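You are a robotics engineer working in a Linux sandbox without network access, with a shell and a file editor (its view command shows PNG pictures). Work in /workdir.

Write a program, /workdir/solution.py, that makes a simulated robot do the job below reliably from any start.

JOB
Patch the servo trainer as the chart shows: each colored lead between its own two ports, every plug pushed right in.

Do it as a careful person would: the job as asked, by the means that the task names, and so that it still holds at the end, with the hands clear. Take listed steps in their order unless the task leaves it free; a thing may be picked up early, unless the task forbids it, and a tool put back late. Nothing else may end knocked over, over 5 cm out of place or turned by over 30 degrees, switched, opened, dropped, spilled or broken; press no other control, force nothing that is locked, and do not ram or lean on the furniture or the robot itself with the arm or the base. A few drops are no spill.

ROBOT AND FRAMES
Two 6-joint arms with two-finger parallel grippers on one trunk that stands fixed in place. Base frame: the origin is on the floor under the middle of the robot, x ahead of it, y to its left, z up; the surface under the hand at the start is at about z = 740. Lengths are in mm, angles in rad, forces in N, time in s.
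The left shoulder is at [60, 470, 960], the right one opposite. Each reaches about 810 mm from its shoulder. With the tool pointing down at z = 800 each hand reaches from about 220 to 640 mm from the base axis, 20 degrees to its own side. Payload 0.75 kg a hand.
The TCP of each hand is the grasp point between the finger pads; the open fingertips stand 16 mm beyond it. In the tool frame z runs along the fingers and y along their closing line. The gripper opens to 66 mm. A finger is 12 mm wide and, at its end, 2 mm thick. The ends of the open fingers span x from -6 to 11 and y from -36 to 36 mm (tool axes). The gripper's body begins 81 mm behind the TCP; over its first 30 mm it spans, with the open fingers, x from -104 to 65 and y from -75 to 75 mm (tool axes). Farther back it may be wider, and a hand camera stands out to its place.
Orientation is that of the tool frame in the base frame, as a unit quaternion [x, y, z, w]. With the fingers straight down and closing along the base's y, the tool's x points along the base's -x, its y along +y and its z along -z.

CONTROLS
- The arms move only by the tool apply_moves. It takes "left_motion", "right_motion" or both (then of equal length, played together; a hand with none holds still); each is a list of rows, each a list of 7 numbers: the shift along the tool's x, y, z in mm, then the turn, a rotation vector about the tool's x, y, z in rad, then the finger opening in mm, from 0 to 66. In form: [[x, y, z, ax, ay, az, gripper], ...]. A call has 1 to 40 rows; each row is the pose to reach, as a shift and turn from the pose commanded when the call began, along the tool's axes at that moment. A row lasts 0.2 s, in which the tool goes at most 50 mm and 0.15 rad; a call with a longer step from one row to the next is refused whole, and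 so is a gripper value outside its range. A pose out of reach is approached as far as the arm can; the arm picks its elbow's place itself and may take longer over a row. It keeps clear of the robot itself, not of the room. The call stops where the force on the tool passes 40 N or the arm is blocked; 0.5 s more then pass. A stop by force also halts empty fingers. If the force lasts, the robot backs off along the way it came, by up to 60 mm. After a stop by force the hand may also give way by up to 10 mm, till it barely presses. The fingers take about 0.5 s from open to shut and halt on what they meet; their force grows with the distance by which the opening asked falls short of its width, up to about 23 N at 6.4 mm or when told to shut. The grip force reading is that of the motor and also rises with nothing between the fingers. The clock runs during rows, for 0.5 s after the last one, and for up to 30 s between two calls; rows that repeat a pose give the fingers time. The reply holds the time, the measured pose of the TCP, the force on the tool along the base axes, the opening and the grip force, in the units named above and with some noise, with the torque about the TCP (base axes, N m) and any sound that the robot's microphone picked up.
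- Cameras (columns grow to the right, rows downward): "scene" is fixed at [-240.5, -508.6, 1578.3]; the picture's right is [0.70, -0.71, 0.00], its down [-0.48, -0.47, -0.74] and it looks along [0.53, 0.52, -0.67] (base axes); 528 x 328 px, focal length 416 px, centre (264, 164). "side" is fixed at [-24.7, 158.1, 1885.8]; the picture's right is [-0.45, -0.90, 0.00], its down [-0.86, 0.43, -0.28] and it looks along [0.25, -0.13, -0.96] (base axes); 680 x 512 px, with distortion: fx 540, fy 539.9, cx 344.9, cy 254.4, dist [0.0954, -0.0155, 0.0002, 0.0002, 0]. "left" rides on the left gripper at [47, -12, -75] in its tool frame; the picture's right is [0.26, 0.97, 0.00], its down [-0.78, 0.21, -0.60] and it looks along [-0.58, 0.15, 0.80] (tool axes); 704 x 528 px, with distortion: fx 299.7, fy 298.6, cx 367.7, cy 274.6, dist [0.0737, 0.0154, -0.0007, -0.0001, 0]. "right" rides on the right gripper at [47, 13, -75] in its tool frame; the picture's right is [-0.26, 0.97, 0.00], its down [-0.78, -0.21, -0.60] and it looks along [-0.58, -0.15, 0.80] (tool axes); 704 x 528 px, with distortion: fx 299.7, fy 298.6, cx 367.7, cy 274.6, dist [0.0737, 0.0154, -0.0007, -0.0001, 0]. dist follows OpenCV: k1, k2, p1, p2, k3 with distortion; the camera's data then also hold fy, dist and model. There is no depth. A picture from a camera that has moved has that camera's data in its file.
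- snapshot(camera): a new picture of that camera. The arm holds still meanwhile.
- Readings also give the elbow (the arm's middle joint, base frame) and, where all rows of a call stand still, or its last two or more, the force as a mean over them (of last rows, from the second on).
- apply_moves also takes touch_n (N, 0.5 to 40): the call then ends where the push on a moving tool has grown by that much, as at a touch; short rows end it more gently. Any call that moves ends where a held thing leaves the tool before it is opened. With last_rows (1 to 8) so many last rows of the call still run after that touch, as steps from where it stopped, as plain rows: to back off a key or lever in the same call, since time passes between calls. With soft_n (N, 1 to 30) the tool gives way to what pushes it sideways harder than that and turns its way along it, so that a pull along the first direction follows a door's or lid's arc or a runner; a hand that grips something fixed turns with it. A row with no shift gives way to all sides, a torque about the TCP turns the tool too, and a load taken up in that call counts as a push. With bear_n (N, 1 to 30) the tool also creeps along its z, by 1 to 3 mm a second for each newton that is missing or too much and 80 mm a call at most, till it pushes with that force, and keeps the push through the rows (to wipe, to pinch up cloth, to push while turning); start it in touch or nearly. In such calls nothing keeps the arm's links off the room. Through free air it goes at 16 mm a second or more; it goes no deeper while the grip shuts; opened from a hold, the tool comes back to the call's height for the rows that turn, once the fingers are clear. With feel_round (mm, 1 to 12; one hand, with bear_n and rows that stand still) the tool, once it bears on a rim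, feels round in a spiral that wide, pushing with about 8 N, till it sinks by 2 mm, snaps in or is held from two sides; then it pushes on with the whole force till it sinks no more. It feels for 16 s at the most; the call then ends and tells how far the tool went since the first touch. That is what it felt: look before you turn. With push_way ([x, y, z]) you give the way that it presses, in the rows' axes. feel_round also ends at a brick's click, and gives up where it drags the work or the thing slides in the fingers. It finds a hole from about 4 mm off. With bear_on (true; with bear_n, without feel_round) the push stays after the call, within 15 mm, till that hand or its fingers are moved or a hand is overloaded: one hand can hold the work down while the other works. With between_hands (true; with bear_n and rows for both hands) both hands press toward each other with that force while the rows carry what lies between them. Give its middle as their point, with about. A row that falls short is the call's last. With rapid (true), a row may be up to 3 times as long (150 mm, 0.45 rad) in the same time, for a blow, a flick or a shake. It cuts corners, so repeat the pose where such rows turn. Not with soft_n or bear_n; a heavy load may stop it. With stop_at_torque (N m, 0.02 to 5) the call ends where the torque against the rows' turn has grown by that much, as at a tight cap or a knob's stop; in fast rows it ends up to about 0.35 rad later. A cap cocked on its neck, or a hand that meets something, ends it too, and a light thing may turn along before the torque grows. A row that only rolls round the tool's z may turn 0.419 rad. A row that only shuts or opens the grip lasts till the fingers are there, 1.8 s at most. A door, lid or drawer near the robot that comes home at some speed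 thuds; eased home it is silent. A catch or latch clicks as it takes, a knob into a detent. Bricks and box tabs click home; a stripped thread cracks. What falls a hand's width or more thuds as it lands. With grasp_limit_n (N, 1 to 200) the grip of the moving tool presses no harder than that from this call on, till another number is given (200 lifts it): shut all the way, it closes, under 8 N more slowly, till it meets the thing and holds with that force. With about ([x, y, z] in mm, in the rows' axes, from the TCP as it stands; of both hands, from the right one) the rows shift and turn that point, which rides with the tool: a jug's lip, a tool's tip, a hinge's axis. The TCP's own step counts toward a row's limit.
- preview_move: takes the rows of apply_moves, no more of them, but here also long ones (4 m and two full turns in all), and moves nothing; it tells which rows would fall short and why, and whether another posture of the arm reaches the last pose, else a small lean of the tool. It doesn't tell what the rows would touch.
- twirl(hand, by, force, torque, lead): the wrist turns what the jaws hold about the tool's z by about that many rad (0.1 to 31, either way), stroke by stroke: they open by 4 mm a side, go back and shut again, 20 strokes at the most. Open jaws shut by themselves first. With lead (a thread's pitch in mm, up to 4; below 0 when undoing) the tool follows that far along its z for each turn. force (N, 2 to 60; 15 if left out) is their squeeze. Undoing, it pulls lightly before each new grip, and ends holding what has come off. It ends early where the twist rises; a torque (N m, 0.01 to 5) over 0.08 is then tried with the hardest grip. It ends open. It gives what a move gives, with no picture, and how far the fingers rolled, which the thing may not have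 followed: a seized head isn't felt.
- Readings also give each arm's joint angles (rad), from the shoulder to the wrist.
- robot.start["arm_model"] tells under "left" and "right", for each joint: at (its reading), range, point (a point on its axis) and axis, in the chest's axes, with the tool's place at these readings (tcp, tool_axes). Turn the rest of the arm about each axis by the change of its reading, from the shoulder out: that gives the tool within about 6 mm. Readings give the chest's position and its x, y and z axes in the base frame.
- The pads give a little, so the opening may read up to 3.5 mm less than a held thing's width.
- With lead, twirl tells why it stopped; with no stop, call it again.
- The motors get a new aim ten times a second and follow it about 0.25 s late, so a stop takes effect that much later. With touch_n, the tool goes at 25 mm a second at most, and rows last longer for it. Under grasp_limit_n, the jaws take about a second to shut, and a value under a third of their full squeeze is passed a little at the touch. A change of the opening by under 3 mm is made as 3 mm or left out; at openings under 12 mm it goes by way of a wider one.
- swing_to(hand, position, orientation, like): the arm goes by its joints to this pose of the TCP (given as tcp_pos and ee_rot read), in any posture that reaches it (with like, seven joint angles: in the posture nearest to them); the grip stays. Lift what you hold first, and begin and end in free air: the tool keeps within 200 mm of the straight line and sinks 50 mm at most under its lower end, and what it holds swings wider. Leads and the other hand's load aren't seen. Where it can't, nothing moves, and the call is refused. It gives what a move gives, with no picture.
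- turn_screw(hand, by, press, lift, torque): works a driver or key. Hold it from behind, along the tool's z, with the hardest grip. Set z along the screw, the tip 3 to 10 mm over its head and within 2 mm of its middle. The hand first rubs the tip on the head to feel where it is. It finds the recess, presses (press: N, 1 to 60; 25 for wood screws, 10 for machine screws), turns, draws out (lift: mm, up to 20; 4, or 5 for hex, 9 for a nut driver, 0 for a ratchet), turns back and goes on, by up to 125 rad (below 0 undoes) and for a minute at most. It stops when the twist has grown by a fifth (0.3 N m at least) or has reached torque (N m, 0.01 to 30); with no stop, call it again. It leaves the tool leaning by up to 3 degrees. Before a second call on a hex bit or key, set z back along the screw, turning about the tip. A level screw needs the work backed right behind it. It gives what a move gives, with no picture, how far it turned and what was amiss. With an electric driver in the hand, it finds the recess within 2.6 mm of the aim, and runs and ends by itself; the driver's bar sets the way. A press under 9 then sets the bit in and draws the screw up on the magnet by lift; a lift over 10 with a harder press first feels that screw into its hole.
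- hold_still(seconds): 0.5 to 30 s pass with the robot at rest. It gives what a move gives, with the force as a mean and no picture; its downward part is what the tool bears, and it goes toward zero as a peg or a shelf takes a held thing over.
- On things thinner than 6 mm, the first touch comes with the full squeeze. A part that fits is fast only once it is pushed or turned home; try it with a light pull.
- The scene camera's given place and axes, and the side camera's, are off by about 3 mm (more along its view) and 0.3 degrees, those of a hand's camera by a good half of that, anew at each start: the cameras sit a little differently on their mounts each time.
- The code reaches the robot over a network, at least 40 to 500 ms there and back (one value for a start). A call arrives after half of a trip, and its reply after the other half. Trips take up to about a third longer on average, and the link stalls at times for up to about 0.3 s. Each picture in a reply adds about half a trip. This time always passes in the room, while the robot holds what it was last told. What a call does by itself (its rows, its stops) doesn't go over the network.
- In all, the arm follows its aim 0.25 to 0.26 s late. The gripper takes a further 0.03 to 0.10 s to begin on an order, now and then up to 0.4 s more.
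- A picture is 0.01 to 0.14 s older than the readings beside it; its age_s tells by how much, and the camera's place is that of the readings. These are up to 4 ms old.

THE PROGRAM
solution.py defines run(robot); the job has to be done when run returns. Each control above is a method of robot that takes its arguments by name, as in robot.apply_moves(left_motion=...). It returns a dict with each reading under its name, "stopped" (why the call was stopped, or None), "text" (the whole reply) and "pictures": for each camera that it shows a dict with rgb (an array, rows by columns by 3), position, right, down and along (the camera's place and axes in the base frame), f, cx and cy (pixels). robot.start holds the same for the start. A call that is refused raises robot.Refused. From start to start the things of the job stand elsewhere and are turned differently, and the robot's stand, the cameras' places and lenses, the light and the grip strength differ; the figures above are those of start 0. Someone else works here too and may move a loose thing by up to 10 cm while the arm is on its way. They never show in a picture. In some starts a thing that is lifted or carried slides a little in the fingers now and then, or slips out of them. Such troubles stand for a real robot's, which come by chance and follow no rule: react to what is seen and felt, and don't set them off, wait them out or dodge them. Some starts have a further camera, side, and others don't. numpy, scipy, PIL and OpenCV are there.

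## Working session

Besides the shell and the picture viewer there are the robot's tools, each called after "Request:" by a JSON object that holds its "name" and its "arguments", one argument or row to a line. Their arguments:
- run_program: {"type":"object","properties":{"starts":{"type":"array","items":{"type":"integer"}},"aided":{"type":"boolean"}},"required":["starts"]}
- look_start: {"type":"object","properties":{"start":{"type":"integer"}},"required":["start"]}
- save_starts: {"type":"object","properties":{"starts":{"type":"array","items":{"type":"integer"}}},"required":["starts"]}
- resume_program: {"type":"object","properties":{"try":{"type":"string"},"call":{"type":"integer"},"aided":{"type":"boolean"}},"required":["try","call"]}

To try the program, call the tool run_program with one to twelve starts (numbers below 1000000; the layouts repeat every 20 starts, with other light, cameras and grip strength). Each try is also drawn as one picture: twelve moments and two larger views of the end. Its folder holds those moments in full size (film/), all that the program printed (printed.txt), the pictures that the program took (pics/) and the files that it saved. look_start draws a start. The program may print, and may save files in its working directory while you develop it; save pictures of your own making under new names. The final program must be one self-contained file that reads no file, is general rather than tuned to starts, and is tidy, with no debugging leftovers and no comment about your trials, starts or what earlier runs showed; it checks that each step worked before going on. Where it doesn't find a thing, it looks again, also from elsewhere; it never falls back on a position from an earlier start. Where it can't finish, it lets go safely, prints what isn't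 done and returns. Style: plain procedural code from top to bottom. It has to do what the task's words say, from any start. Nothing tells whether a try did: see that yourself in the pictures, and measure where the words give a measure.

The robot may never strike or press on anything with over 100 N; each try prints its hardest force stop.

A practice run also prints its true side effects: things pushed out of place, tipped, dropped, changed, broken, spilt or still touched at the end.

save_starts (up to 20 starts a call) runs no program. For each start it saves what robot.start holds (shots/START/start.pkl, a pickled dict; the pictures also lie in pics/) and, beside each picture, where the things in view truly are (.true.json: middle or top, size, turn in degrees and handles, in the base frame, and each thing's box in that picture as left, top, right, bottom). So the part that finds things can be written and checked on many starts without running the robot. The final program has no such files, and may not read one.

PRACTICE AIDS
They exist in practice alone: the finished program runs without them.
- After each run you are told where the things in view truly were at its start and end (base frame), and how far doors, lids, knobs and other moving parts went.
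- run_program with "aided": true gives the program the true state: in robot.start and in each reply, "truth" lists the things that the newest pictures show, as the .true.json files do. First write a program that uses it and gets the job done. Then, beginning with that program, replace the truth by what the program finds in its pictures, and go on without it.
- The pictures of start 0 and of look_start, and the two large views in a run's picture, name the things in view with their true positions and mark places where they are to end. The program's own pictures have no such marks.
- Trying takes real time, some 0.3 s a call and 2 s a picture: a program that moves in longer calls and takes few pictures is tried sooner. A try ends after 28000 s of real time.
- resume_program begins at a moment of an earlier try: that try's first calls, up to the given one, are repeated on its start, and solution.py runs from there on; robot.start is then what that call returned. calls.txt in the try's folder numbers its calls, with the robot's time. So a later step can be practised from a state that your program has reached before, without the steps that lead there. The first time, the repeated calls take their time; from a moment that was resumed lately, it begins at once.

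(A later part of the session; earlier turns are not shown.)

```bash
cd /workdir; ls; wc -l src/*.py; cat mk.sh; cat x.py
```

```text
__pycache__
c0.txt
c4.pkl
c7.txt
cal0.pkl
cal1.py
cal12.pkl
cal2.py
cal7.pkl
e1.py
e2.py
e3.py
ed.py
fit0.py
fit1.pkl
fit1.py
kin.py
lay.py
layouts.pkl
lib0.py
mk.sh
off.py
old
pics
runs
sh.py
shots
solution.py
src
start0
t1.py
t10.py
t11.py
t12.py
t13.py
t14.py
t15.py
t16.py
t17.py
t18.py
t19.py
t2.py
t20.py
t21.py
t22.py
t23.py
t24.py
t25.py
t26.py
t27.py
t3.py
t30.py
t31.py
t32.py
t33.py
t34.py
t35.py
t36.py
t37.py
t38.py
t39.py
t4.py
t40.py
t41.py
t42.py
t43.py
t44.py
t45.py
t46.py
t5.py
t6.py
t7.py
t8.py
t9.py
trainers.pkl
v
x.py
zs.py
  148 src/a_base.py
  228 src/b_arm.py
  159 src/c_trainer.py
   59 src/d_hand.py
   56 src/dev.py
  236 src/e_plug.py
  138 src/f_route.py
   62 src/g_start.py
   56 src/h_chart.py
  326 src/i_plan.py
  309 src/j_act.py
   95 src/k_main.py
 1872 total
#!/bin/bash
cd /workdir; cat src/[a-k]_*.py src/dev.py $1 > solution.py; python3 -m py_compile solution.py && wc -l solution.py
def truth_line(hand,color,socket):
    P=hand_pose(hand)@S[hand]['held'];c=carry(P,[10,0,0]);t=true_plug(color,c)
    L=inv(socket)@P
    return f"est p{np.degrees(np.arcsin(L[2,0])):.1f} y{heading(L):.1f} c{carry(L,[10,0,0])} TRUE {t and {k:v for k,v in t.items() if k in ('centre','tilt','yaw','foot_top_z','foot','top')}}"
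def trials(job,plan):
    hand,color=job['hand'],job['plug']['color']
    for port,pitch,dz in plan:
        socket, way = port_pose(port), way_in(hand, S[hand]["held"], port)
        if not way or not holding(hand): say('skip',port);continue
        carry_to(hand, tool_for(socket, S[hand]["held"], way[1], -60, 0, GATE_RISE))
        steer(hand, [tool_for(socket, S[hand]["held"], way[1], depth, 0, above) for depth, above in ((-32, 6), (-14, 1))], 10)
        view = look(hand);say('PORT',port,pitch,dz)
        check_grip(view, color)
        socket = ring_in(view, port);roll=way[1]
        say('  before',truth_line(hand,color,socket))
        tip = S[hand]["held"] @ shift(PIN_TIP) @ turn("x", -roll)@turn('y',pitch)
        lead = steer(hand, [socket @ shift(depth, *FACE_AIMS[0]) @ inv(tip) for depth in (-9, -6, -3.5)])
        lead = (lead @ socket[:3, :3])[1:]
        entry = creep(hand, socket, tip, FACE_AIMS, 7, 6, lead, 1.0)
        if entry[0]>7:
            end=creep(hand, socket, tip, 0.6 * entry[1:] + [0,dz] + WIGGLE[:7], 15, 15, lead)
            look(hand);say('  in',truth_line(hand,color,socket))
            say('RESULT',port,pitch,dz,end)
        relax(hand)
        here=point_in(hand,socket,tip)
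        follow(hand,[joints_for(hand,socket@shift(x,*here[1:])@inv(tip)) for x in np.arange(here[0]-2,-14,-2.5)])
        go(hand, tool_for(socket, S[hand]["held"], way[1], -60, 0, 20))
def run(robot):
    try:
        resume(robot,'017_start41',795);S['calls']=795
        job=next_job()
        hover(job);pick_up(job);say(job['grasp']['name'])
        trials(job,[(4,p,0) for p in (3,1.5,0,3,-1.5,4.5,1.5,0,3,4.5,-1.5,0,1.5,3)])
        lay_down(job)
    finally: dump()
```

```bash
cd /workdir; cat src/a_base.py src/b_arm.py
```

```text
"""Patch the servo trainer as its chart shows.

Lengths are in mm, angles in rad unless a name says degrees. A pose is a 4 x 4 matrix.
The trainer's frame has its origin on the table under the middle of the row of ports,
x into the ports and z up. A plug's frame has its origin in the middle of its body and
x along its pin.
"""
import itertools

import cv2
import numpy as np
from scipy import ndimage
from scipy.optimize import least_squares
from scipy.sparse.csgraph import dijkstra
from scipy.spatial.transform import Rotation

HANDS = ("left", "right")
OTHER = {"left": "right", "right": "left"}
SIDE = {"left": 1.0, "right": -1.0}
JOINTS = [0, 1, 3, 4, 5, 6]
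TABLE_Z = 740.0

PORT_Y = 297.5 - np.cumsum([0, 70, 45, 45, 70, 45, 45, 70, 45, 70, 45, 45])
MODULES = ((0, 0), (1, 3), (4, 6), (7, 8), (9, 11))
PORT_Z = 47.0
RING_R = 8.6
PANEL_HALF = 31.05
PANEL_Z = (4.2, 80.7)
LABEL_X = (4.95, 54.5)
BOX_SIZE = (100.0, 331.0, 85.2)

S = {}


# ---------------------------------------------------------------- geometry

def pose(rot=None, pos=None):
    out = np.eye(4)
    if rot is not None:
        out[:3, :3] = rot
    if pos is not None:
        out[:3, 3] = pos
    return out


def shift(x=0.0, y=0.0, z=0.0):
    return pose(pos=[x, y, z])


def turn(axis, degrees):
    return pose(Rotation.from_euler(axis, degrees, degrees=True).as_matrix())


def twist(v):
    return pose(Rotation.from_rotvec(v[3:6]).as_matrix(), v[:3])


def untwist(t):
    return np.r_[t[:3, 3], Rotation.from_matrix(t[:3, :3]).as_rotvec()]


def inv(t):
    return pose(t[:3, :3].T, -t[:3, :3].T @ t[:3, 3])


def carry(t, points):
    return np.asarray(points, float) @ t[:3, :3].T + t[:3, 3]


def blend(a, b, u):
    rot = Rotation.from_matrix(a[:3, :3].T @ b[:3, :3]).as_rotvec()
    return pose(a[:3, :3] @ Rotation.from_rotvec(u * rot).as_matrix(), a[:3, 3] + u * (b[:3, 3] - a[:3, 3]))


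def apart(a, b):
    return np.linalg.norm(a[:3, 3] - b[:3, 3])


def heading(t):
    return np.degrees(np.arctan2(t[1, 0], t[0, 0]))


def wrap(degrees):
    return (degrees + 180.0) % 360.0 - 180.0


def tool_at(pos, yaw=0.0, tilt=0.0, roll=0.0):
    """The tool over pos, facing yaw, its fingers tilted forward from straight down."""
    return pose(pos=pos) @ turn("z", yaw) @ turn("x", roll) @ turn("y", 180.0 - tilt)


# ---------------------------------------------------------------- cameras

def make_view(picture):
    axes = np.array([picture["right"], picture["down"], picture["along"]], float).T
    rgb = np.asarray(picture["rgb"]).astype(np.float32)
    return {"rgb": rgb, "gray": cv2.GaussianBlur(rgb.mean(2), (0, 0), 0.7),
            "pose": pose(Rotation.from_matrix(axes).as_matrix(), picture["position"]),
            "f": np.array([picture["f"], picture.get("fy", picture["f"])], float),
            "c": np.array([picture["cx"], picture["cy"]], float),
            "dist": np.array(picture.get("dist", np.zeros(5)), float)}


def pixels(view, cam_points):
    """Pixels of points given in the camera's frame; far outside for those not in front."""
    depth = np.maximum(cam_points[..., 2], 1e-3)
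    x = np.clip(cam_points[..., 0] / depth, -2.0, 2.0)
    y = np.clip(cam_points[..., 1] / depth, -2.0, 2.0)
    k1, k2, p1, p2, k3 = view["dist"]
    r = x * x + y * y
    gain = np.maximum(1 + r * (k1 + r * (k2 + r * k3)), 0.7)
    u = x * gain + 2 * p1 * x * y + p2 * (r + 2 * x * x)
    v = y * gain + 2 * p2 * x * y + p1 * (r + 2 * y * y)
    return np.stack([u, v], -1) * view["f"] + view["c"]


def project(view, points):
    return pixels(view, carry(inv(view["pose"]), points))


def cam_rays(view, uv):
    matrix = np.array([[view["f"][0], 0, view["c"][0]], [0, view["f"][1], view["c"][1]], [0, 0, 1]])
    flat = cv2.undistortPoints(np.asarray(uv, float).reshape(-1, 1, 2), matrix, view["dist"]).reshape(-1, 2)
    return np.c_[flat, np.ones(len(flat))]


def sample(image, uv, outside=np.nan):
    uv = np.asarray(uv, np.float32)
    flat = uv.reshape(-1, 2)
    count = len(flat)
    flat = np.pad(flat, ((0, 1024 - count % 1024), (0, 0))).reshape(-1, 1024, 2)
    got = cv2.remap(image, flat, None, cv2.INTER_LINEAR, borderValue=(outside,) * 4)
    return got.reshape((-1,) + image.shape[2:])[:count].reshape(uv.shape[:-1] + image.shape[2:])


def edge_search(image, uv, normals, span):
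    """The steepest rise of image along each normal: offset, steepness, level and validity."""
    steps = np.arange(-span - 0.5, span + 0.6, 0.5)
    profile = sample(image, uv[:, None] + steps[None, :, None] * normals[:, None])
    ok = np.isfinite(profile).all(1)
    profile = np.nan_to_num(profile)
    slope = profile[:, 2:] - profile[:, :-2]
    rows = np.arange(len(uv))
    best = np.clip(slope.argmax(1), 1, slope.shape[1] - 2)
    before, peak, after = slope[rows, best - 1], slope[rows, best], slope[rows, best + 1]
    offset = steps[1:-1][best] + 0.25 * (before - after) / np.minimum(before - 2 * peak + after, -1e-6)
    return offset, peak, profile[rows, best + 1], ok & (peak >= before) & (peak >= after)


# ---------------------------------------------------------------- the arms

STIFFNESS = np.array([150e3, 200e3, 260e3, 65e3, 190e3, 30e3])


def about_z(angle):
    c, s = np.cos(angle), np.sin(angle)
    return np.array([[c, -s, 0], [s, c, 0], [0, 0, 1]])


def about_y(angle):
    c, s = np.cos(angle), np.sin(angle)
    return np.array([[c, 0, s], [0, 1, 0], [-s, 0, c]])


def set_up_arm(hand, start):
    model = start["arm_model"][hand]
    points = np.array(model["point"], float)[JOINTS]
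    at = np.array(model["at"], float)[JOINTS]
    way = np.sign(model["axis"][0][2])
    read = read_pose(hand, start)
    S[hand] = {"shoulder": points[1] + start["chest position"],
               "signs": np.array([way, 1, 1, way, 1, way]),
               "upper": (about_z(way * at[0]) @ about_y(at[1])).T @ (points[2] - points[1]) * [1, 0, 1],
               "fore": np.linalg.norm(points[4] - points[2]),
               "hand": np.linalg.norm(model["tcp"] - points[4]),
               "range": np.array(model["range"], float)[JOINTS],
               "mount": inv(read) @ make_view(start["pictures"][hand])["pose"],
               "errors": np.zeros(12), "aim": read, "way": np.zeros(6), "grip": 66.0}
    S[hand]["nominal mount"] = S[hand]["mount"]


def read_pose(hand, reply):
    return pose(Rotation.from_quat(reply[hand + "_ee_rot"]).as_matrix(), reply[hand + "_tcp_pos"])


def arm_chain(hand, q):
    """The tool's pose by the motors' readings q, with each joint's axis and a point on it."""
    arm = S[hand]
    a = q * arm["signs"]
    upper = about_z(a[0]) @ about_y(a[1])
    fore = upper @ about_y(a[2]) @ about_z(a[3])
    rot = fore @ about_y(a[4]) @ about_z(a[5])
    elbow = arm["shoulder"] + upper @ arm["upper"]
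    wrist = elbow + fore[:, 2] * arm["fore"]
    axes = np.array([[0, 0, 1], upper[:, 1], upper[:, 1], fore[:, 2], fore[:, 1], rot[:, 2]]) * arm["signs"][:, None]
    points = np.array([arm["shoulder"], arm["shoulder"], elbow, wrist, wrist, wrist])
    return pose(rot, wrist + rot[:, 2] * arm["hand"]), axes, points


def motor_pose(hand, q):
    return arm_chain(hand, q)[0]


def motor_joints(hand, tool):
    """The elbow-up posture that gives this pose by the motors' readings, or None."""
    arm = S[hand]
    reach = tool[:3, 3] - tool[:3, 2] * arm["hand"] - arm["shoulder"]
    upper, span = np.linalg.norm(arm["upper"]), np.linalg.norm(reach)
    bend = (span ** 2 - upper ** 2 - arm["fore"] ** 2) / (2 * upper * arm["fore"])
    if abs(bend) > 1:
        return None
    bend, kink = np.arccos(bend), np.arctan2(arm["upper"][0], arm["upper"][2])
    base = np.arctan2(reach[1], reach[0])
    lean = np.arccos(reach[2] / span) - np.arctan2(arm["fore"] * np.sin(bend), upper + arm["fore"] * np.cos(bend))
    rest = (about_z(base) @ about_y(lean + bend)).T @ tool[:3, :3]
    return arm["signs"] * [base, lean - kink, bend + kink, np.arctan2(rest[1, 2], rest[0, 2]),
                           np.arccos(np.clip(rest[2, 2], -1, 1)), np.arctan2(rest[2, 1], -rest[2, 0])]


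def true_pose(hand, q, errors=None):
    errors = S[hand]["errors"] if errors is None else errors
    return motor_pose(hand, q + errors[:6]) @ twist(errors[6:])


def joints_for(hand, tool):
    errors = S[hand]["errors"]
    q = motor_joints(hand, tool @ inv(twist(errors[6:])))
    return None if q is None else q - errors[:6]


def hand_pose(hand):
    return true_pose(hand, S[hand]["q"])


def posture(hand, tool):
    """The joints for this true pose if they keep off their limits and singular postures, else None."""
    q = joints_for(hand, tool)
    low, high = S[hand]["range"].T
    if q is None or (q < low + 0.08).any() or (q > high - 0.08).any() or q[2] < 0.75 or abs(q[3]) > 2.0 or q[4] < 0.3:
        return None
    return q


def strain(q):
    """How awkward a posture is: stretched, with a straight wrist, or rolled to the limit."""
    return 6 * max(1.25 - q[2], 0) + 8 * max(0.55 - q[4], 0) + 4 * max(abs(q[5]) - 2.7, 0)


def jacobian(hand, q):
    tool, axes, points = arm_chain(hand, q)
    return np.cross(axes, tool[:3, 3] - points).T


def take_readings(reply):
    for hand in HANDS:
        arm = S[hand]
        coarse = np.array(reply[hand + "_joint angles"], float)[JOINTS]
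        fine = motor_joints(hand, read_pose(hand, reply))
        arm["q"] = fine if fine is not None and np.abs(fine - coarse).max() < 0.01 else coarse
        arm["force"] = np.array(reply[hand + "_ft_force"], float)
        arm["opening"] = reply[hand + "_opening"]
    S["heard"] = str(reply.get("heard", ""))
    return reply


def drag(hand, q, way):
    """How far each motor's aim has to lead its joint to move it this way against friction and weight."""
    tool, _, points = arm_chain(hand, q)
    shoulder_arm, elbow_arm = np.linalg.norm((0.7 * points[3] + 0.3 * tool[:3, 3] - points[1:3])[:, :2], axis=1)
    low = -np.array([0.001, 0.018 + 5.4e-5 * shoulder_arm, 0.002 + 4e-5 * elbow_arm, 0.004, 0.004, 0.003])
    high = np.array([0.001, -0.003, 0.003, 0.004, 0.004, 0.003])
    return (high + low) / 2 + way * (high - low) / 2


def swing(hand, q):
    """Go by the joints; this also makes the motors' aim known."""
    arm = S[hand]
    aim = motor_pose(hand, q + drag(hand, q, 0))
    like = np.zeros(7)
    like[JOINTS] = q
    try:
        reply = S["robot"].swing_to(hand=hand, position=aim[:3, 3].tolist(), like=like.tolist(),
                                    orientation=Rotation.from_matrix(aim[:3, :3]).as_quat().tolist())
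    except S["robot"].Refused as refusal:
        say("swing refused", refusal)  #D
        return False
    take_readings(reply)
    arm["way"], arm["aim"] = np.zeros(6), motor_pose(hand, arm["q"]) if reply["stopped"] else aim
    S["aim known"] = None if reply["stopped"] else hand
    return not reply["stopped"]


def play(hand, aims, grip):
    """Send the motors' aims, a pose for each row; False if the arm was stopped or fell short."""
    arm = S[hand]
    for first in range(0, len(aims), 40):
        back, part = inv(arm["aim"]), aims[first:first + 40]
        rows = [untwist(back @ aim).tolist() + [float(grip)] for aim in part]
        try:
            reply = take_readings(S["robot"].apply_moves(**{hand + "_motion": rows}))
        except S["robot"].Refused as refusal:
            say("rows refused", refusal)  #D
            return False
        arm["aim"], arm["grip"] = part[-1], grip
        if reply["stopped"] or "short" in reply["text"]:
            arm["aim"], S["aim known"] = motor_pose(hand, arm["q"]), None
            return False
    return True


def follow(hand, postures, grip=None, rest=1, push=(0, 0, 0), origin=None):
    """Lead the joints through these postures, each motor's aim ahead by its drag and by the push wanted."""
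    arm = S[hand]
    if any(q is None for q in postures):
        say("follow: out of reach")  #D
        return False
    if S["aim known"] != hand:
        swing(hand, arm["q"])
    aims, before = [], arm["q"] if origin is None else origin
    for q in postures:
        moving = np.abs(q - before) > 7e-4
        arm["way"], before = np.where(moving, np.sign(q - before), arm["way"]), np.where(moving, q, before)
        aim = motor_pose(hand, q + drag(hand, q, arm["way"]) + jacobian(hand, q).T @ push / STIFFNESS)
        aims += line(aims[-1] if aims else arm["aim"], aim, 48, 0.14)
    return play(hand, aims + aims[-1:] * rest, arm["grip"] if grip is None else grip)


def line(start, goal, step, angle=0.1):
    change = untwist(inv(start) @ goal)
    count = int(max(np.linalg.norm(change[:3]) / step, np.linalg.norm(change[3:]) / angle)) + 1
    return [blend(start, goal, (k + 1) / count) for k in range(count)]


def go(hand, goal, step=10, **options):
    """Move the tool straight to a true pose nearby."""
    return follow(hand, [joints_for(hand, tool) for tool in line(hand_pose(hand), goal, step)], **options)


def steer(hand, goals, step=8):
    """Move through true poses, each time making up for the miss at the one before; the lead it took, or None."""
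    lead = np.zeros(3)
    for goal in goals:
        if not go(hand, pose(pos=lead) @ goal, step):
            return None
        lead = np.clip(lead + 0.7 * (goal[:3, 3] - hand_pose(hand)[:3, 3]), -2.5, 2.5)
    return lead


def relax(hand):
    """Stop pushing: each motor aims at the place where its joint is."""
    S[hand]["way"] = np.zeros(6)
    follow(hand, [S[hand]["q"]])


def set_grip(hand, opening):
    if S["aim known"] != hand:
        swing(hand, S[hand]["q"])
    play(hand, [S[hand]["aim"]] * 4, opening)
    return S[hand]["opening"]


def look(hand):
    """A picture of the hand's camera, placed where that camera truly is."""
    arm = S[hand]
    view = make_view(S["robot"].snapshot(camera=hand)["pictures"][hand])
    q = motor_joints(hand, view["pose"] @ inv(arm["nominal mount"]))
    if q is not None and np.abs(q - arm["q"]).max() < 0.1:
        arm["q"] = q
    view.update(hand=hand, q=arm["q"], opening=arm["opening"])
    return place_view(view)


def place_view(view):
    view["pose"] = true_pose(view["hand"], view["q"]) @ S[view["hand"]]["mount"]
    view["clear"] = clear_of_fingers(view)
    return view
```

```bash
cd /workdir; cat src/c_trainer.py src/d_hand.py src/dev.py
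```

```text
# ---------------------------------------------------------------- the trainer

def local(t):
    return inv(S["trainer"]) @ t


def trainer_edges():
    """Points on the printed edges, with the way from dark to light and the face's normal."""
    front, top = [-1, 0, 0], [0, 0, 1]
    rows = []
    for y in PORT_Y:
        for angle in np.arange(16) * np.pi / 8:
            out = np.array([0, np.cos(angle), np.sin(angle)])
            rows.append([np.array([0, y, PORT_Z]) + RING_R * out, -out, front])
    for first, last in MODULES:
        high, low = PORT_Y[first] + PANEL_HALF, PORT_Y[last] - PANEL_HALF
        for y in np.linspace(low + 6, high - 6, int((high - low) / 8)):
            rows.append([[0, y, PANEL_Z[1]], [0, 0, 1], front])
            rows.append([[0, y, PANEL_Z[0]], [0, 0, -1], front])
            rows.append([[LABEL_X[0], y, BOX_SIZE[2]], [-1, 0, 0], top])
            rows.append([[LABEL_X[1], y, BOX_SIZE[2]], [1, 0, 0], top])
        for y, way in ((high, 1), (low, -1)):
            if abs(y) < PORT_Y[0]:
                for u in np.linspace(0.1, 0.9, 14):
                    rows.append([[0, y, PANEL_Z[0] + u * np.ptp(PANEL_Z)], [0, way, 0], front])
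                    rows.append([[LABEL_X[0] + u * np.ptp(LABEL_X), y, BOX_SIZE[2]], [0, way, 0], top])
    return np.array(rows, float).transpose(1, 0, 2)


EDGES, EDGE_WAYS, EDGE_FACES = trainer_edges()


def edges_in_view(view, seen):
    """Pixels, normals and visibility of the edges, for the trainer's pose in the camera's frame."""
    points = carry(seen, EDGES)
    rot = seen[:3, :3].T
    uv = pixels(view, points)
    along = pixels(view, points + 0.1 * np.cross(EDGE_FACES, EDGE_WAYS) @ rot) - uv
    across = pixels(view, points + 0.1 * EDGE_WAYS @ rot) - uv
    normals = np.c_[-along[:, 1], along[:, 0]]
    normals *= (np.sign((normals * across).sum(1)) / (np.linalg.norm(normals, axis=1) + 1e-9))[:, None]
    facing = ((EDGE_FACES @ rot) * points).sum(1) < -0.3 * np.linalg.norm(points, axis=1)
    clear = sample(view["clear"], uv, 0.0) > 0.99 if "clear" in view else np.isfinite(sample(view["gray"], uv))
    return uv, normals, facing & clear & (points[:, 2] > 20)


def track_trainer(view, seen, spans, prior=(30.0, 0.2)):
    """Fit the trainer's pose in the camera's frame to the picture's edges."""
    weights = 1.0 / np.repeat(prior, 3)
    first = seen
    for span in spans:
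        uv, normals, visible = edges_in_view(view, seen)
        offset, peak, level, ok = edge_search(view["gray"], uv, normals, span)
        ok &= visible & (peak > 0.08 * level) & (peak > 2.5)
        if ok.sum() < 12:
            return {"seen": seen, "hits": 0, "share": 0.0}
        target, normals, points = (uv + offset[:, None] * normals)[ok], normals[ok], EDGES[ok]
        for _ in range(4):
            at = carry(seen, points)
            here = pixels(view, at)
            miss = ((here - target) * normals).sum(1)
            slope = np.stack([((pixels(view, at + 0.01 * e) - here) * normals).sum(1) * 100 for e in np.eye(3)], 1)
            jac = np.c_[slope, np.cross(at, slope)]
            trust = 1 / (1 + (miss * 6 / span) ** 2) / 0.3
            info = jac.T @ (jac * trust[:, None])
            step = np.linalg.solve(info + np.diag(weights ** 2),
                                   -jac.T @ (miss * trust) - weights ** 2 * untwist(seen @ inv(first)))
            seen = twist(step) @ seen
    hits = int((np.abs(miss) < 0.7).sum())
    return {"seen": seen, "hits": hits, "share": hits / visible.sum(), "info": info}


def trainer_guesses(view, count=4):
    """Likely trainer poses: its dark labels on the white top, matched in a view from above."""
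    scale = 3.0
    xs, ys = np.meshgrid(np.arange(-21, 87, scale), np.arange(-348, 349, scale), indexing="ij")
    template = ((xs > 0) & (np.abs(ys) < BOX_SIZE[1])).astype(np.float32)
    template[(xs <= 0) | (np.abs(ys) >= BOX_SIZE[1])] = 0.5
    for first, last in MODULES:
        template[(xs > LABEL_X[0]) & (xs < LABEL_X[1]) & (ys < PORT_Y[first] + PANEL_HALF)
                 & (ys > PORT_Y[last] - PANEL_HALF)] = 0.0
    template = cv2.GaussianBlur(template, (0, 0), 0.8)
    template -= cv2.GaussianBlur(template, (0, 0), 3.0)
    gx, gy = np.meshgrid(np.arange(300, 850, scale), np.arange(-650, 750, scale), indexing="ij")
    grid = np.stack([gx, gy, np.full_like(gx, TABLE_Z + BOX_SIZE[2])], -1)
    found = []
    for yaw in np.arange(-20, 20.1, 1.0):
        frame = shift(550, 0, 0) @ turn("z", yaw) @ shift(-550, 0, 0)
        flat = np.log(sample(view["gray"], project(view, carry(frame, grid)), 60.0) + 20)
        flat = np.clip(flat - cv2.GaussianBlur(flat, (0, 0), 3.0), -0.3, 0.3)
        match = cv2.matchTemplate(flat, template, cv2.TM_CCORR)
        for _ in range(2):
            i, j = np.unravel_index(match.argmax(), match.shape)
            found.append((match[i, j], frame @ shift(gx[i, j] - xs[0, 0], gy[i, j] - ys[0, 0], TABLE_Z)))
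            match[max(i - 5, 0):i + 6, max(j - 10, 0):j + 11] = -np.inf
    guesses = []
    for _, guess in sorted(found, key=lambda item: -item[0]):
        if all(np.linalg.norm(guess[:3, 3] - known[:3, 3]) > 25 for known in guesses):
            guesses.append(guess)
    return guesses[:count]


def sight_trainer(view, trainer, doubt):
    """Fit the trainer in a hand's picture; the hand may be turned by up to doubt from where it seems."""
    expected = inv(view["pose"]) @ trainer
    if doubt < 0.02:
        return track_trainer(view, expected, (4, 3, 2, 2), (3.0, 0.02))
    _, normals, visible = edges_in_view(view, expected)
    soft = np.log(cv2.GaussianBlur(view["gray"], (0, 0), 2.5) + 15)
    slopes = np.dstack(np.gradient(soft)[::-1])
    steps = np.arange(-doubt, doubt + 1e-6, 0.016)
    turns = np.stack(np.meshgrid(steps, steps, steps[::2]), -1).reshape(-1, 3)
    pivot = inv(S[view["hand"]]["mount"])[:3, 3]
    points = carry(expected, EDGES[visible][::2]) - pivot
    moved = points @ Rotation.from_rotvec(turns).as_matrix().transpose(0, 2, 1) + pivot
    rise = (sample(slopes, pixels(view, moved), 0.0) * normals[visible][::2]).sum(-1)
    score = np.clip(rise, -0.04, 0.04).sum(1)
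    fits = []
    for _ in range(10):
        best = turns[score.argmax()]
        score[np.abs(turns - best).max(1) < 0.02] = -np.inf
        seen = pose(pos=pivot) @ twist(np.r_[0, 0, 0, best]) @ pose(pos=-pivot) @ expected
        fits.append(track_trainer(view, seen, (8, 6, 6, 4, 3, 2, 2), (12.0, 0.05)))
    return max(fits, key=lambda fit: fit["hits"])


def add_sight(view, fit):
    if fit["hits"] < 60 or fit["share"] < 0.55:
        return False
    spread = 3 * np.linalg.inv(fit["info"] + np.eye(6) * 1e-4) + np.diag(np.repeat([0.25, 0.001], 3) ** 2)
    S["sights"].append({"hand": view["hand"], "q": view["q"], "seen": fit["seen"],
                        "weight": np.linalg.cholesky(np.linalg.inv(spread)).T})
    return True


def calibrate():
    """Fit the trainer's place and each arm's joint and tool errors to all sights of the trainer."""
    arm_spread = [0.012, 0.008, 0.008, 0.04, 0.04, 0.04, 3, 3, 3, 0.01, 0.01, 0.04]
    spread = np.r_[1e3, 1e3, 1.0, 1.0, arm_spread, arm_spread]

    def placed(x):
        return pose(about_z(x[3]), [x[0], x[1], TABLE_Z + x[2]])

    def misses(x):
        out = []
        for sight in S["sights"]:
            hand = sight["hand"]
            camera = true_pose(hand, sight["q"], x[4:16] if hand == "left" else x[16:]) @ S[hand]["mount"]
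            miss = sight["weight"] @ untwist(inv(camera) @ placed(x) @ inv(sight["seen"]))
            out.append(miss / (1 + miss @ miss / 40) ** 0.35)
        return np.r_[np.ravel(out), x / spread]

    trainer = S["trainer"]
    x = np.r_[trainer[:3, 3] - [0, 0, TABLE_Z], np.radians(heading(trainer)), S["left"]["errors"], S["right"]["errors"]]
    x = least_squares(misses, x, x_scale=np.minimum(spread, 5), max_nfev=12).x
    S["trainer"], S["left"]["errors"], S["right"]["errors"] = placed(x), x[4:16], x[16:]
    return np.linalg.norm(misses(x)[:-len(x)].reshape(-1, 6), axis=1)


# ---------------------------------------------------------------- the fingers

FINGER_BLADE = [(7, 0, 16), (7, 2, 16), (-3, 0, 16), (-3, 2, 16), (12.7, 14, -12), (12, 2.7, -12), (16, 26, -35),
                (16, 5, -35), (-22, 26, -35), (-21.5, 5, -35), (-31, 7, -58), (-31, 30, -58), (16, 30, -58)]
FINGER_ROOT = [(16, 5, -35), (16, 26, -35), (24, 6, -44), (24, 29, -44), (28, 7, -54), (28, 30, -54), (27, 7, -63),
               (27, 30, -63), (18, 7, -80), (18, 30, -80), (-26, 7, -80), (-26, 30, -80), (-31, 7, -58), (-31, 30, -58)]
FINGER_EDGES = (((-2.7, -0.15, 16), (-21.3, 5.1, -35), (-1, -1, 0)), ((6.9, 1.95, 16), (12.75, 13.75, -12), (1, 1, 0)))


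def on_finger(points, side, opening):
    return (np.array(points, float) + [0, opening / 2, 0]) * [1, side, 1]


def find_fingers(views):
    """Correct the camera's place on the hand by the outline of the fingers in its pictures."""
    arm, view = S[views[0]["hand"]], views[0]
    brightest = np.max([each["gray"] for each in views], axis=0)
    opening = np.mean([each["opening"] for each in views])
    points, ways, outs = [], [], []
    for side in (-1, 1):
        for tip, root, out in FINGER_EDGES:
            tip, root = on_finger([tip, root], side, opening)
            for u in np.linspace(0.1, 0.95, 14):
                points.append(tip + u * (root - tip))
                ways.append(0.01 * (root - tip))
                outs.append(np.array(out) * [0.1, 0.1 * side, 0])
    points = np.array(points)

    def seen(at):
        return pixels(view, carry(inv(arm["nominal mount"]), at))

    along = seen(points + ways) - seen(points)
    normals = np.c_[-along[:, 1], along[:, 0]] / np.linalg.norm(along, axis=1)[:, None]
    normals *= np.sign(((seen(points + outs) - seen(points)) * normals).sum(1))[:, None]
    off = np.zeros(3)
    for span in (22, 12, 6, 3, 2):
        offset, peak, _, ok = edge_search(brightest, seen(points + off), normals, span)
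        ok &= peak > 5
        target = seen(points + off) + offset[:, None] * normals
        off = least_squares(lambda x: np.r_[((seen(points + x) - target) * normals).sum(1)[ok], x * 0.05],
                            off, loss="cauchy", f_scale=span / 5).x
    if ok.sum() >= 30:
        arm["mount"] = pose(pos=-off) @ arm["nominal mount"]
    return off, ok.sum()


def clear_of_fingers(view):
    """1 where the picture is not hidden by the hand's own fingers."""
    clear = np.ones(view["gray"].shape, np.float32)
    steps = np.linspace(0, 1, 8)[:, None]
    for side in (-1, 1):
        for part in (FINGER_BLADE, FINGER_ROOT):
            corners = carry(inv(S[view["hand"]]["mount"]), on_finger(part, side, view["opening"]))
            points = (corners[:, None, None] * steps + corners[None, :, None] * (1 - steps)).reshape(-1, 3)
            outline = cv2.convexHull(pixels(view, points[points[:, 2] > 3]).round().astype(np.int32))
            cv2.fillConvexPoly(clear, outline, 0.0)
    return cv2.erode(clear, np.ones((3, 3), np.uint8))


import pickle,time as _time
np.set_printoptions(suppress=True,linewidth=200,precision=1)
LOG=[]
_f=open('log.txt','w')
def say(*a):
    print(f"[{S.get('calls',0)} v{len(VIEWS)-1}]",*a,file=_f);_f.flush()
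def wrap_robot(robot):
    class W: pass
    w=W();w.Refused=robot.Refused;w.start=robot.start
    def mk(n):
        def f(**k):
            r=getattr(robot,n)(**k);S['calls']=S.get('calls',0)+1;S['t']=r.get('time',S.get('t',0))
            LOG.append((n,k,{a:b for a,b in r.items() if a!='pictures'}))
            if 'thud' in str(r.get('heard','')): say('THUD',r['heard'])
            if r.get('stopped') or 'short' in r['text']: say('STOP',r['stopped'],[l for l in r['text'].split('\n') if not l.startswith(('left_','right_','chest','time','left j','right j','stop'))])
            return r
        return f
    for n in ('apply_moves','snapshot','swing_to','hold_still','preview_move'): setattr(w,n,mk(n))
    return w
VIEWS=[]
_look=look
def look(hand):
    v=_look(hand);VIEWS.append({**{k:x for k,x in v.items() if k not in('rgb','gray','clear')},'jpg':cv2.imencode('.png',v['rgb'].astype(np.uint8))[1],'call':S['calls'],'held':S[hand].get('held'),'plugged':dict(S['plugged'])});say('look',len(VIEWS)-1,hand[0]) if False else None;return v
_check_grip=check_grip
def true_plug(color,near):
    t=[x for x in LOG[-1][2].get('truth',[]) if x['name']==color+' plug']
    return min(t,key=lambda x:np.linalg.norm(np.array(x['centre'])-near)) if t else None
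def check_grip(view,color,*a):
    ok=_check_grip(view,color,*a);hand=view['hand'];P=true_pose(hand,view['q'])@S[hand]['held'];c=carry(P,[10,0,0])
    t=true_plug(color,c)
    if t:
        tr=S['trainer'][:3,3];F=shift(470 if tr[0]<495 else 520,round((tr[1]-10)/50)*50+10,740);L=local(P)
        say('   TRUTH centre est-true',carry(L,[10,0,0])-carry(inv(F),t['centre']),'true',carry(inv(F),t['centre']),'tilt',t.get('tilt'),'yaw',t.get('yaw'),t.get('foot_top_z'),'est pitch',round(np.degrees(np.arcsin(L[2,0])),1),'head',round(heading(L),1))
    return ok
def dump():
    pickle.dump((LOG,VIEWS,state()),open('log.pkl','wb'))
def resume(robot,path):
    S.update(pickle.load(open('/workdir/runs/'+path+'/log.pkl','rb'))[2]);S['robot']=wrap_robot(robot)
def extra(r): return [l for l in r['text'].split('\n') if not l.startswith(('left_','right_','chest','time','left j','right j'))]

def state(): return {**{k:v for k,v in S.items() if k!='robot'},'lying':[{**p,'view':None} for p in S['lying']]}
def where(p):T=local(p);return f"({T[0,3]:.0f},{T[1,3]:.0f},{T[2,3]:.1f},{heading(T):.0f})"
def brief(f): return f"h{f['hits']} s{f['share']:.2f} e{f['ends']} r{f['rear']} p{f['pin']} t{f['tip']}"
STATES={}
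_next_job=next_job
def next_job():
    import copy;st=state();st['cords']={c:(m*255).astype(np.uint8) for c,m in st['cords'].items()};STATES[S['calls']]=zlib.compress(pickle.dumps(st),1);return _next_job()
import zlib
_run=run
def run(robot):
    try: _run(robot)
    finally: dump();pickle.dump(STATES,open('states.pkl','wb'));say('END',S.get('t'),sorted(S['home']))
def resume(robot,path,call):
    S.update(pickle.loads(zlib.decompress(pickle.load(open('/workdir/runs/'+path+'/states.pkl','rb'))[call])));S['robot']=wrap_robot(robot)
    S['cords']={c:m.astype(np.float32)/255 for c,m in S['cords'].items()};S.setdefault('tugs',{c:[] for c in COLORS});S['calls']=call
```

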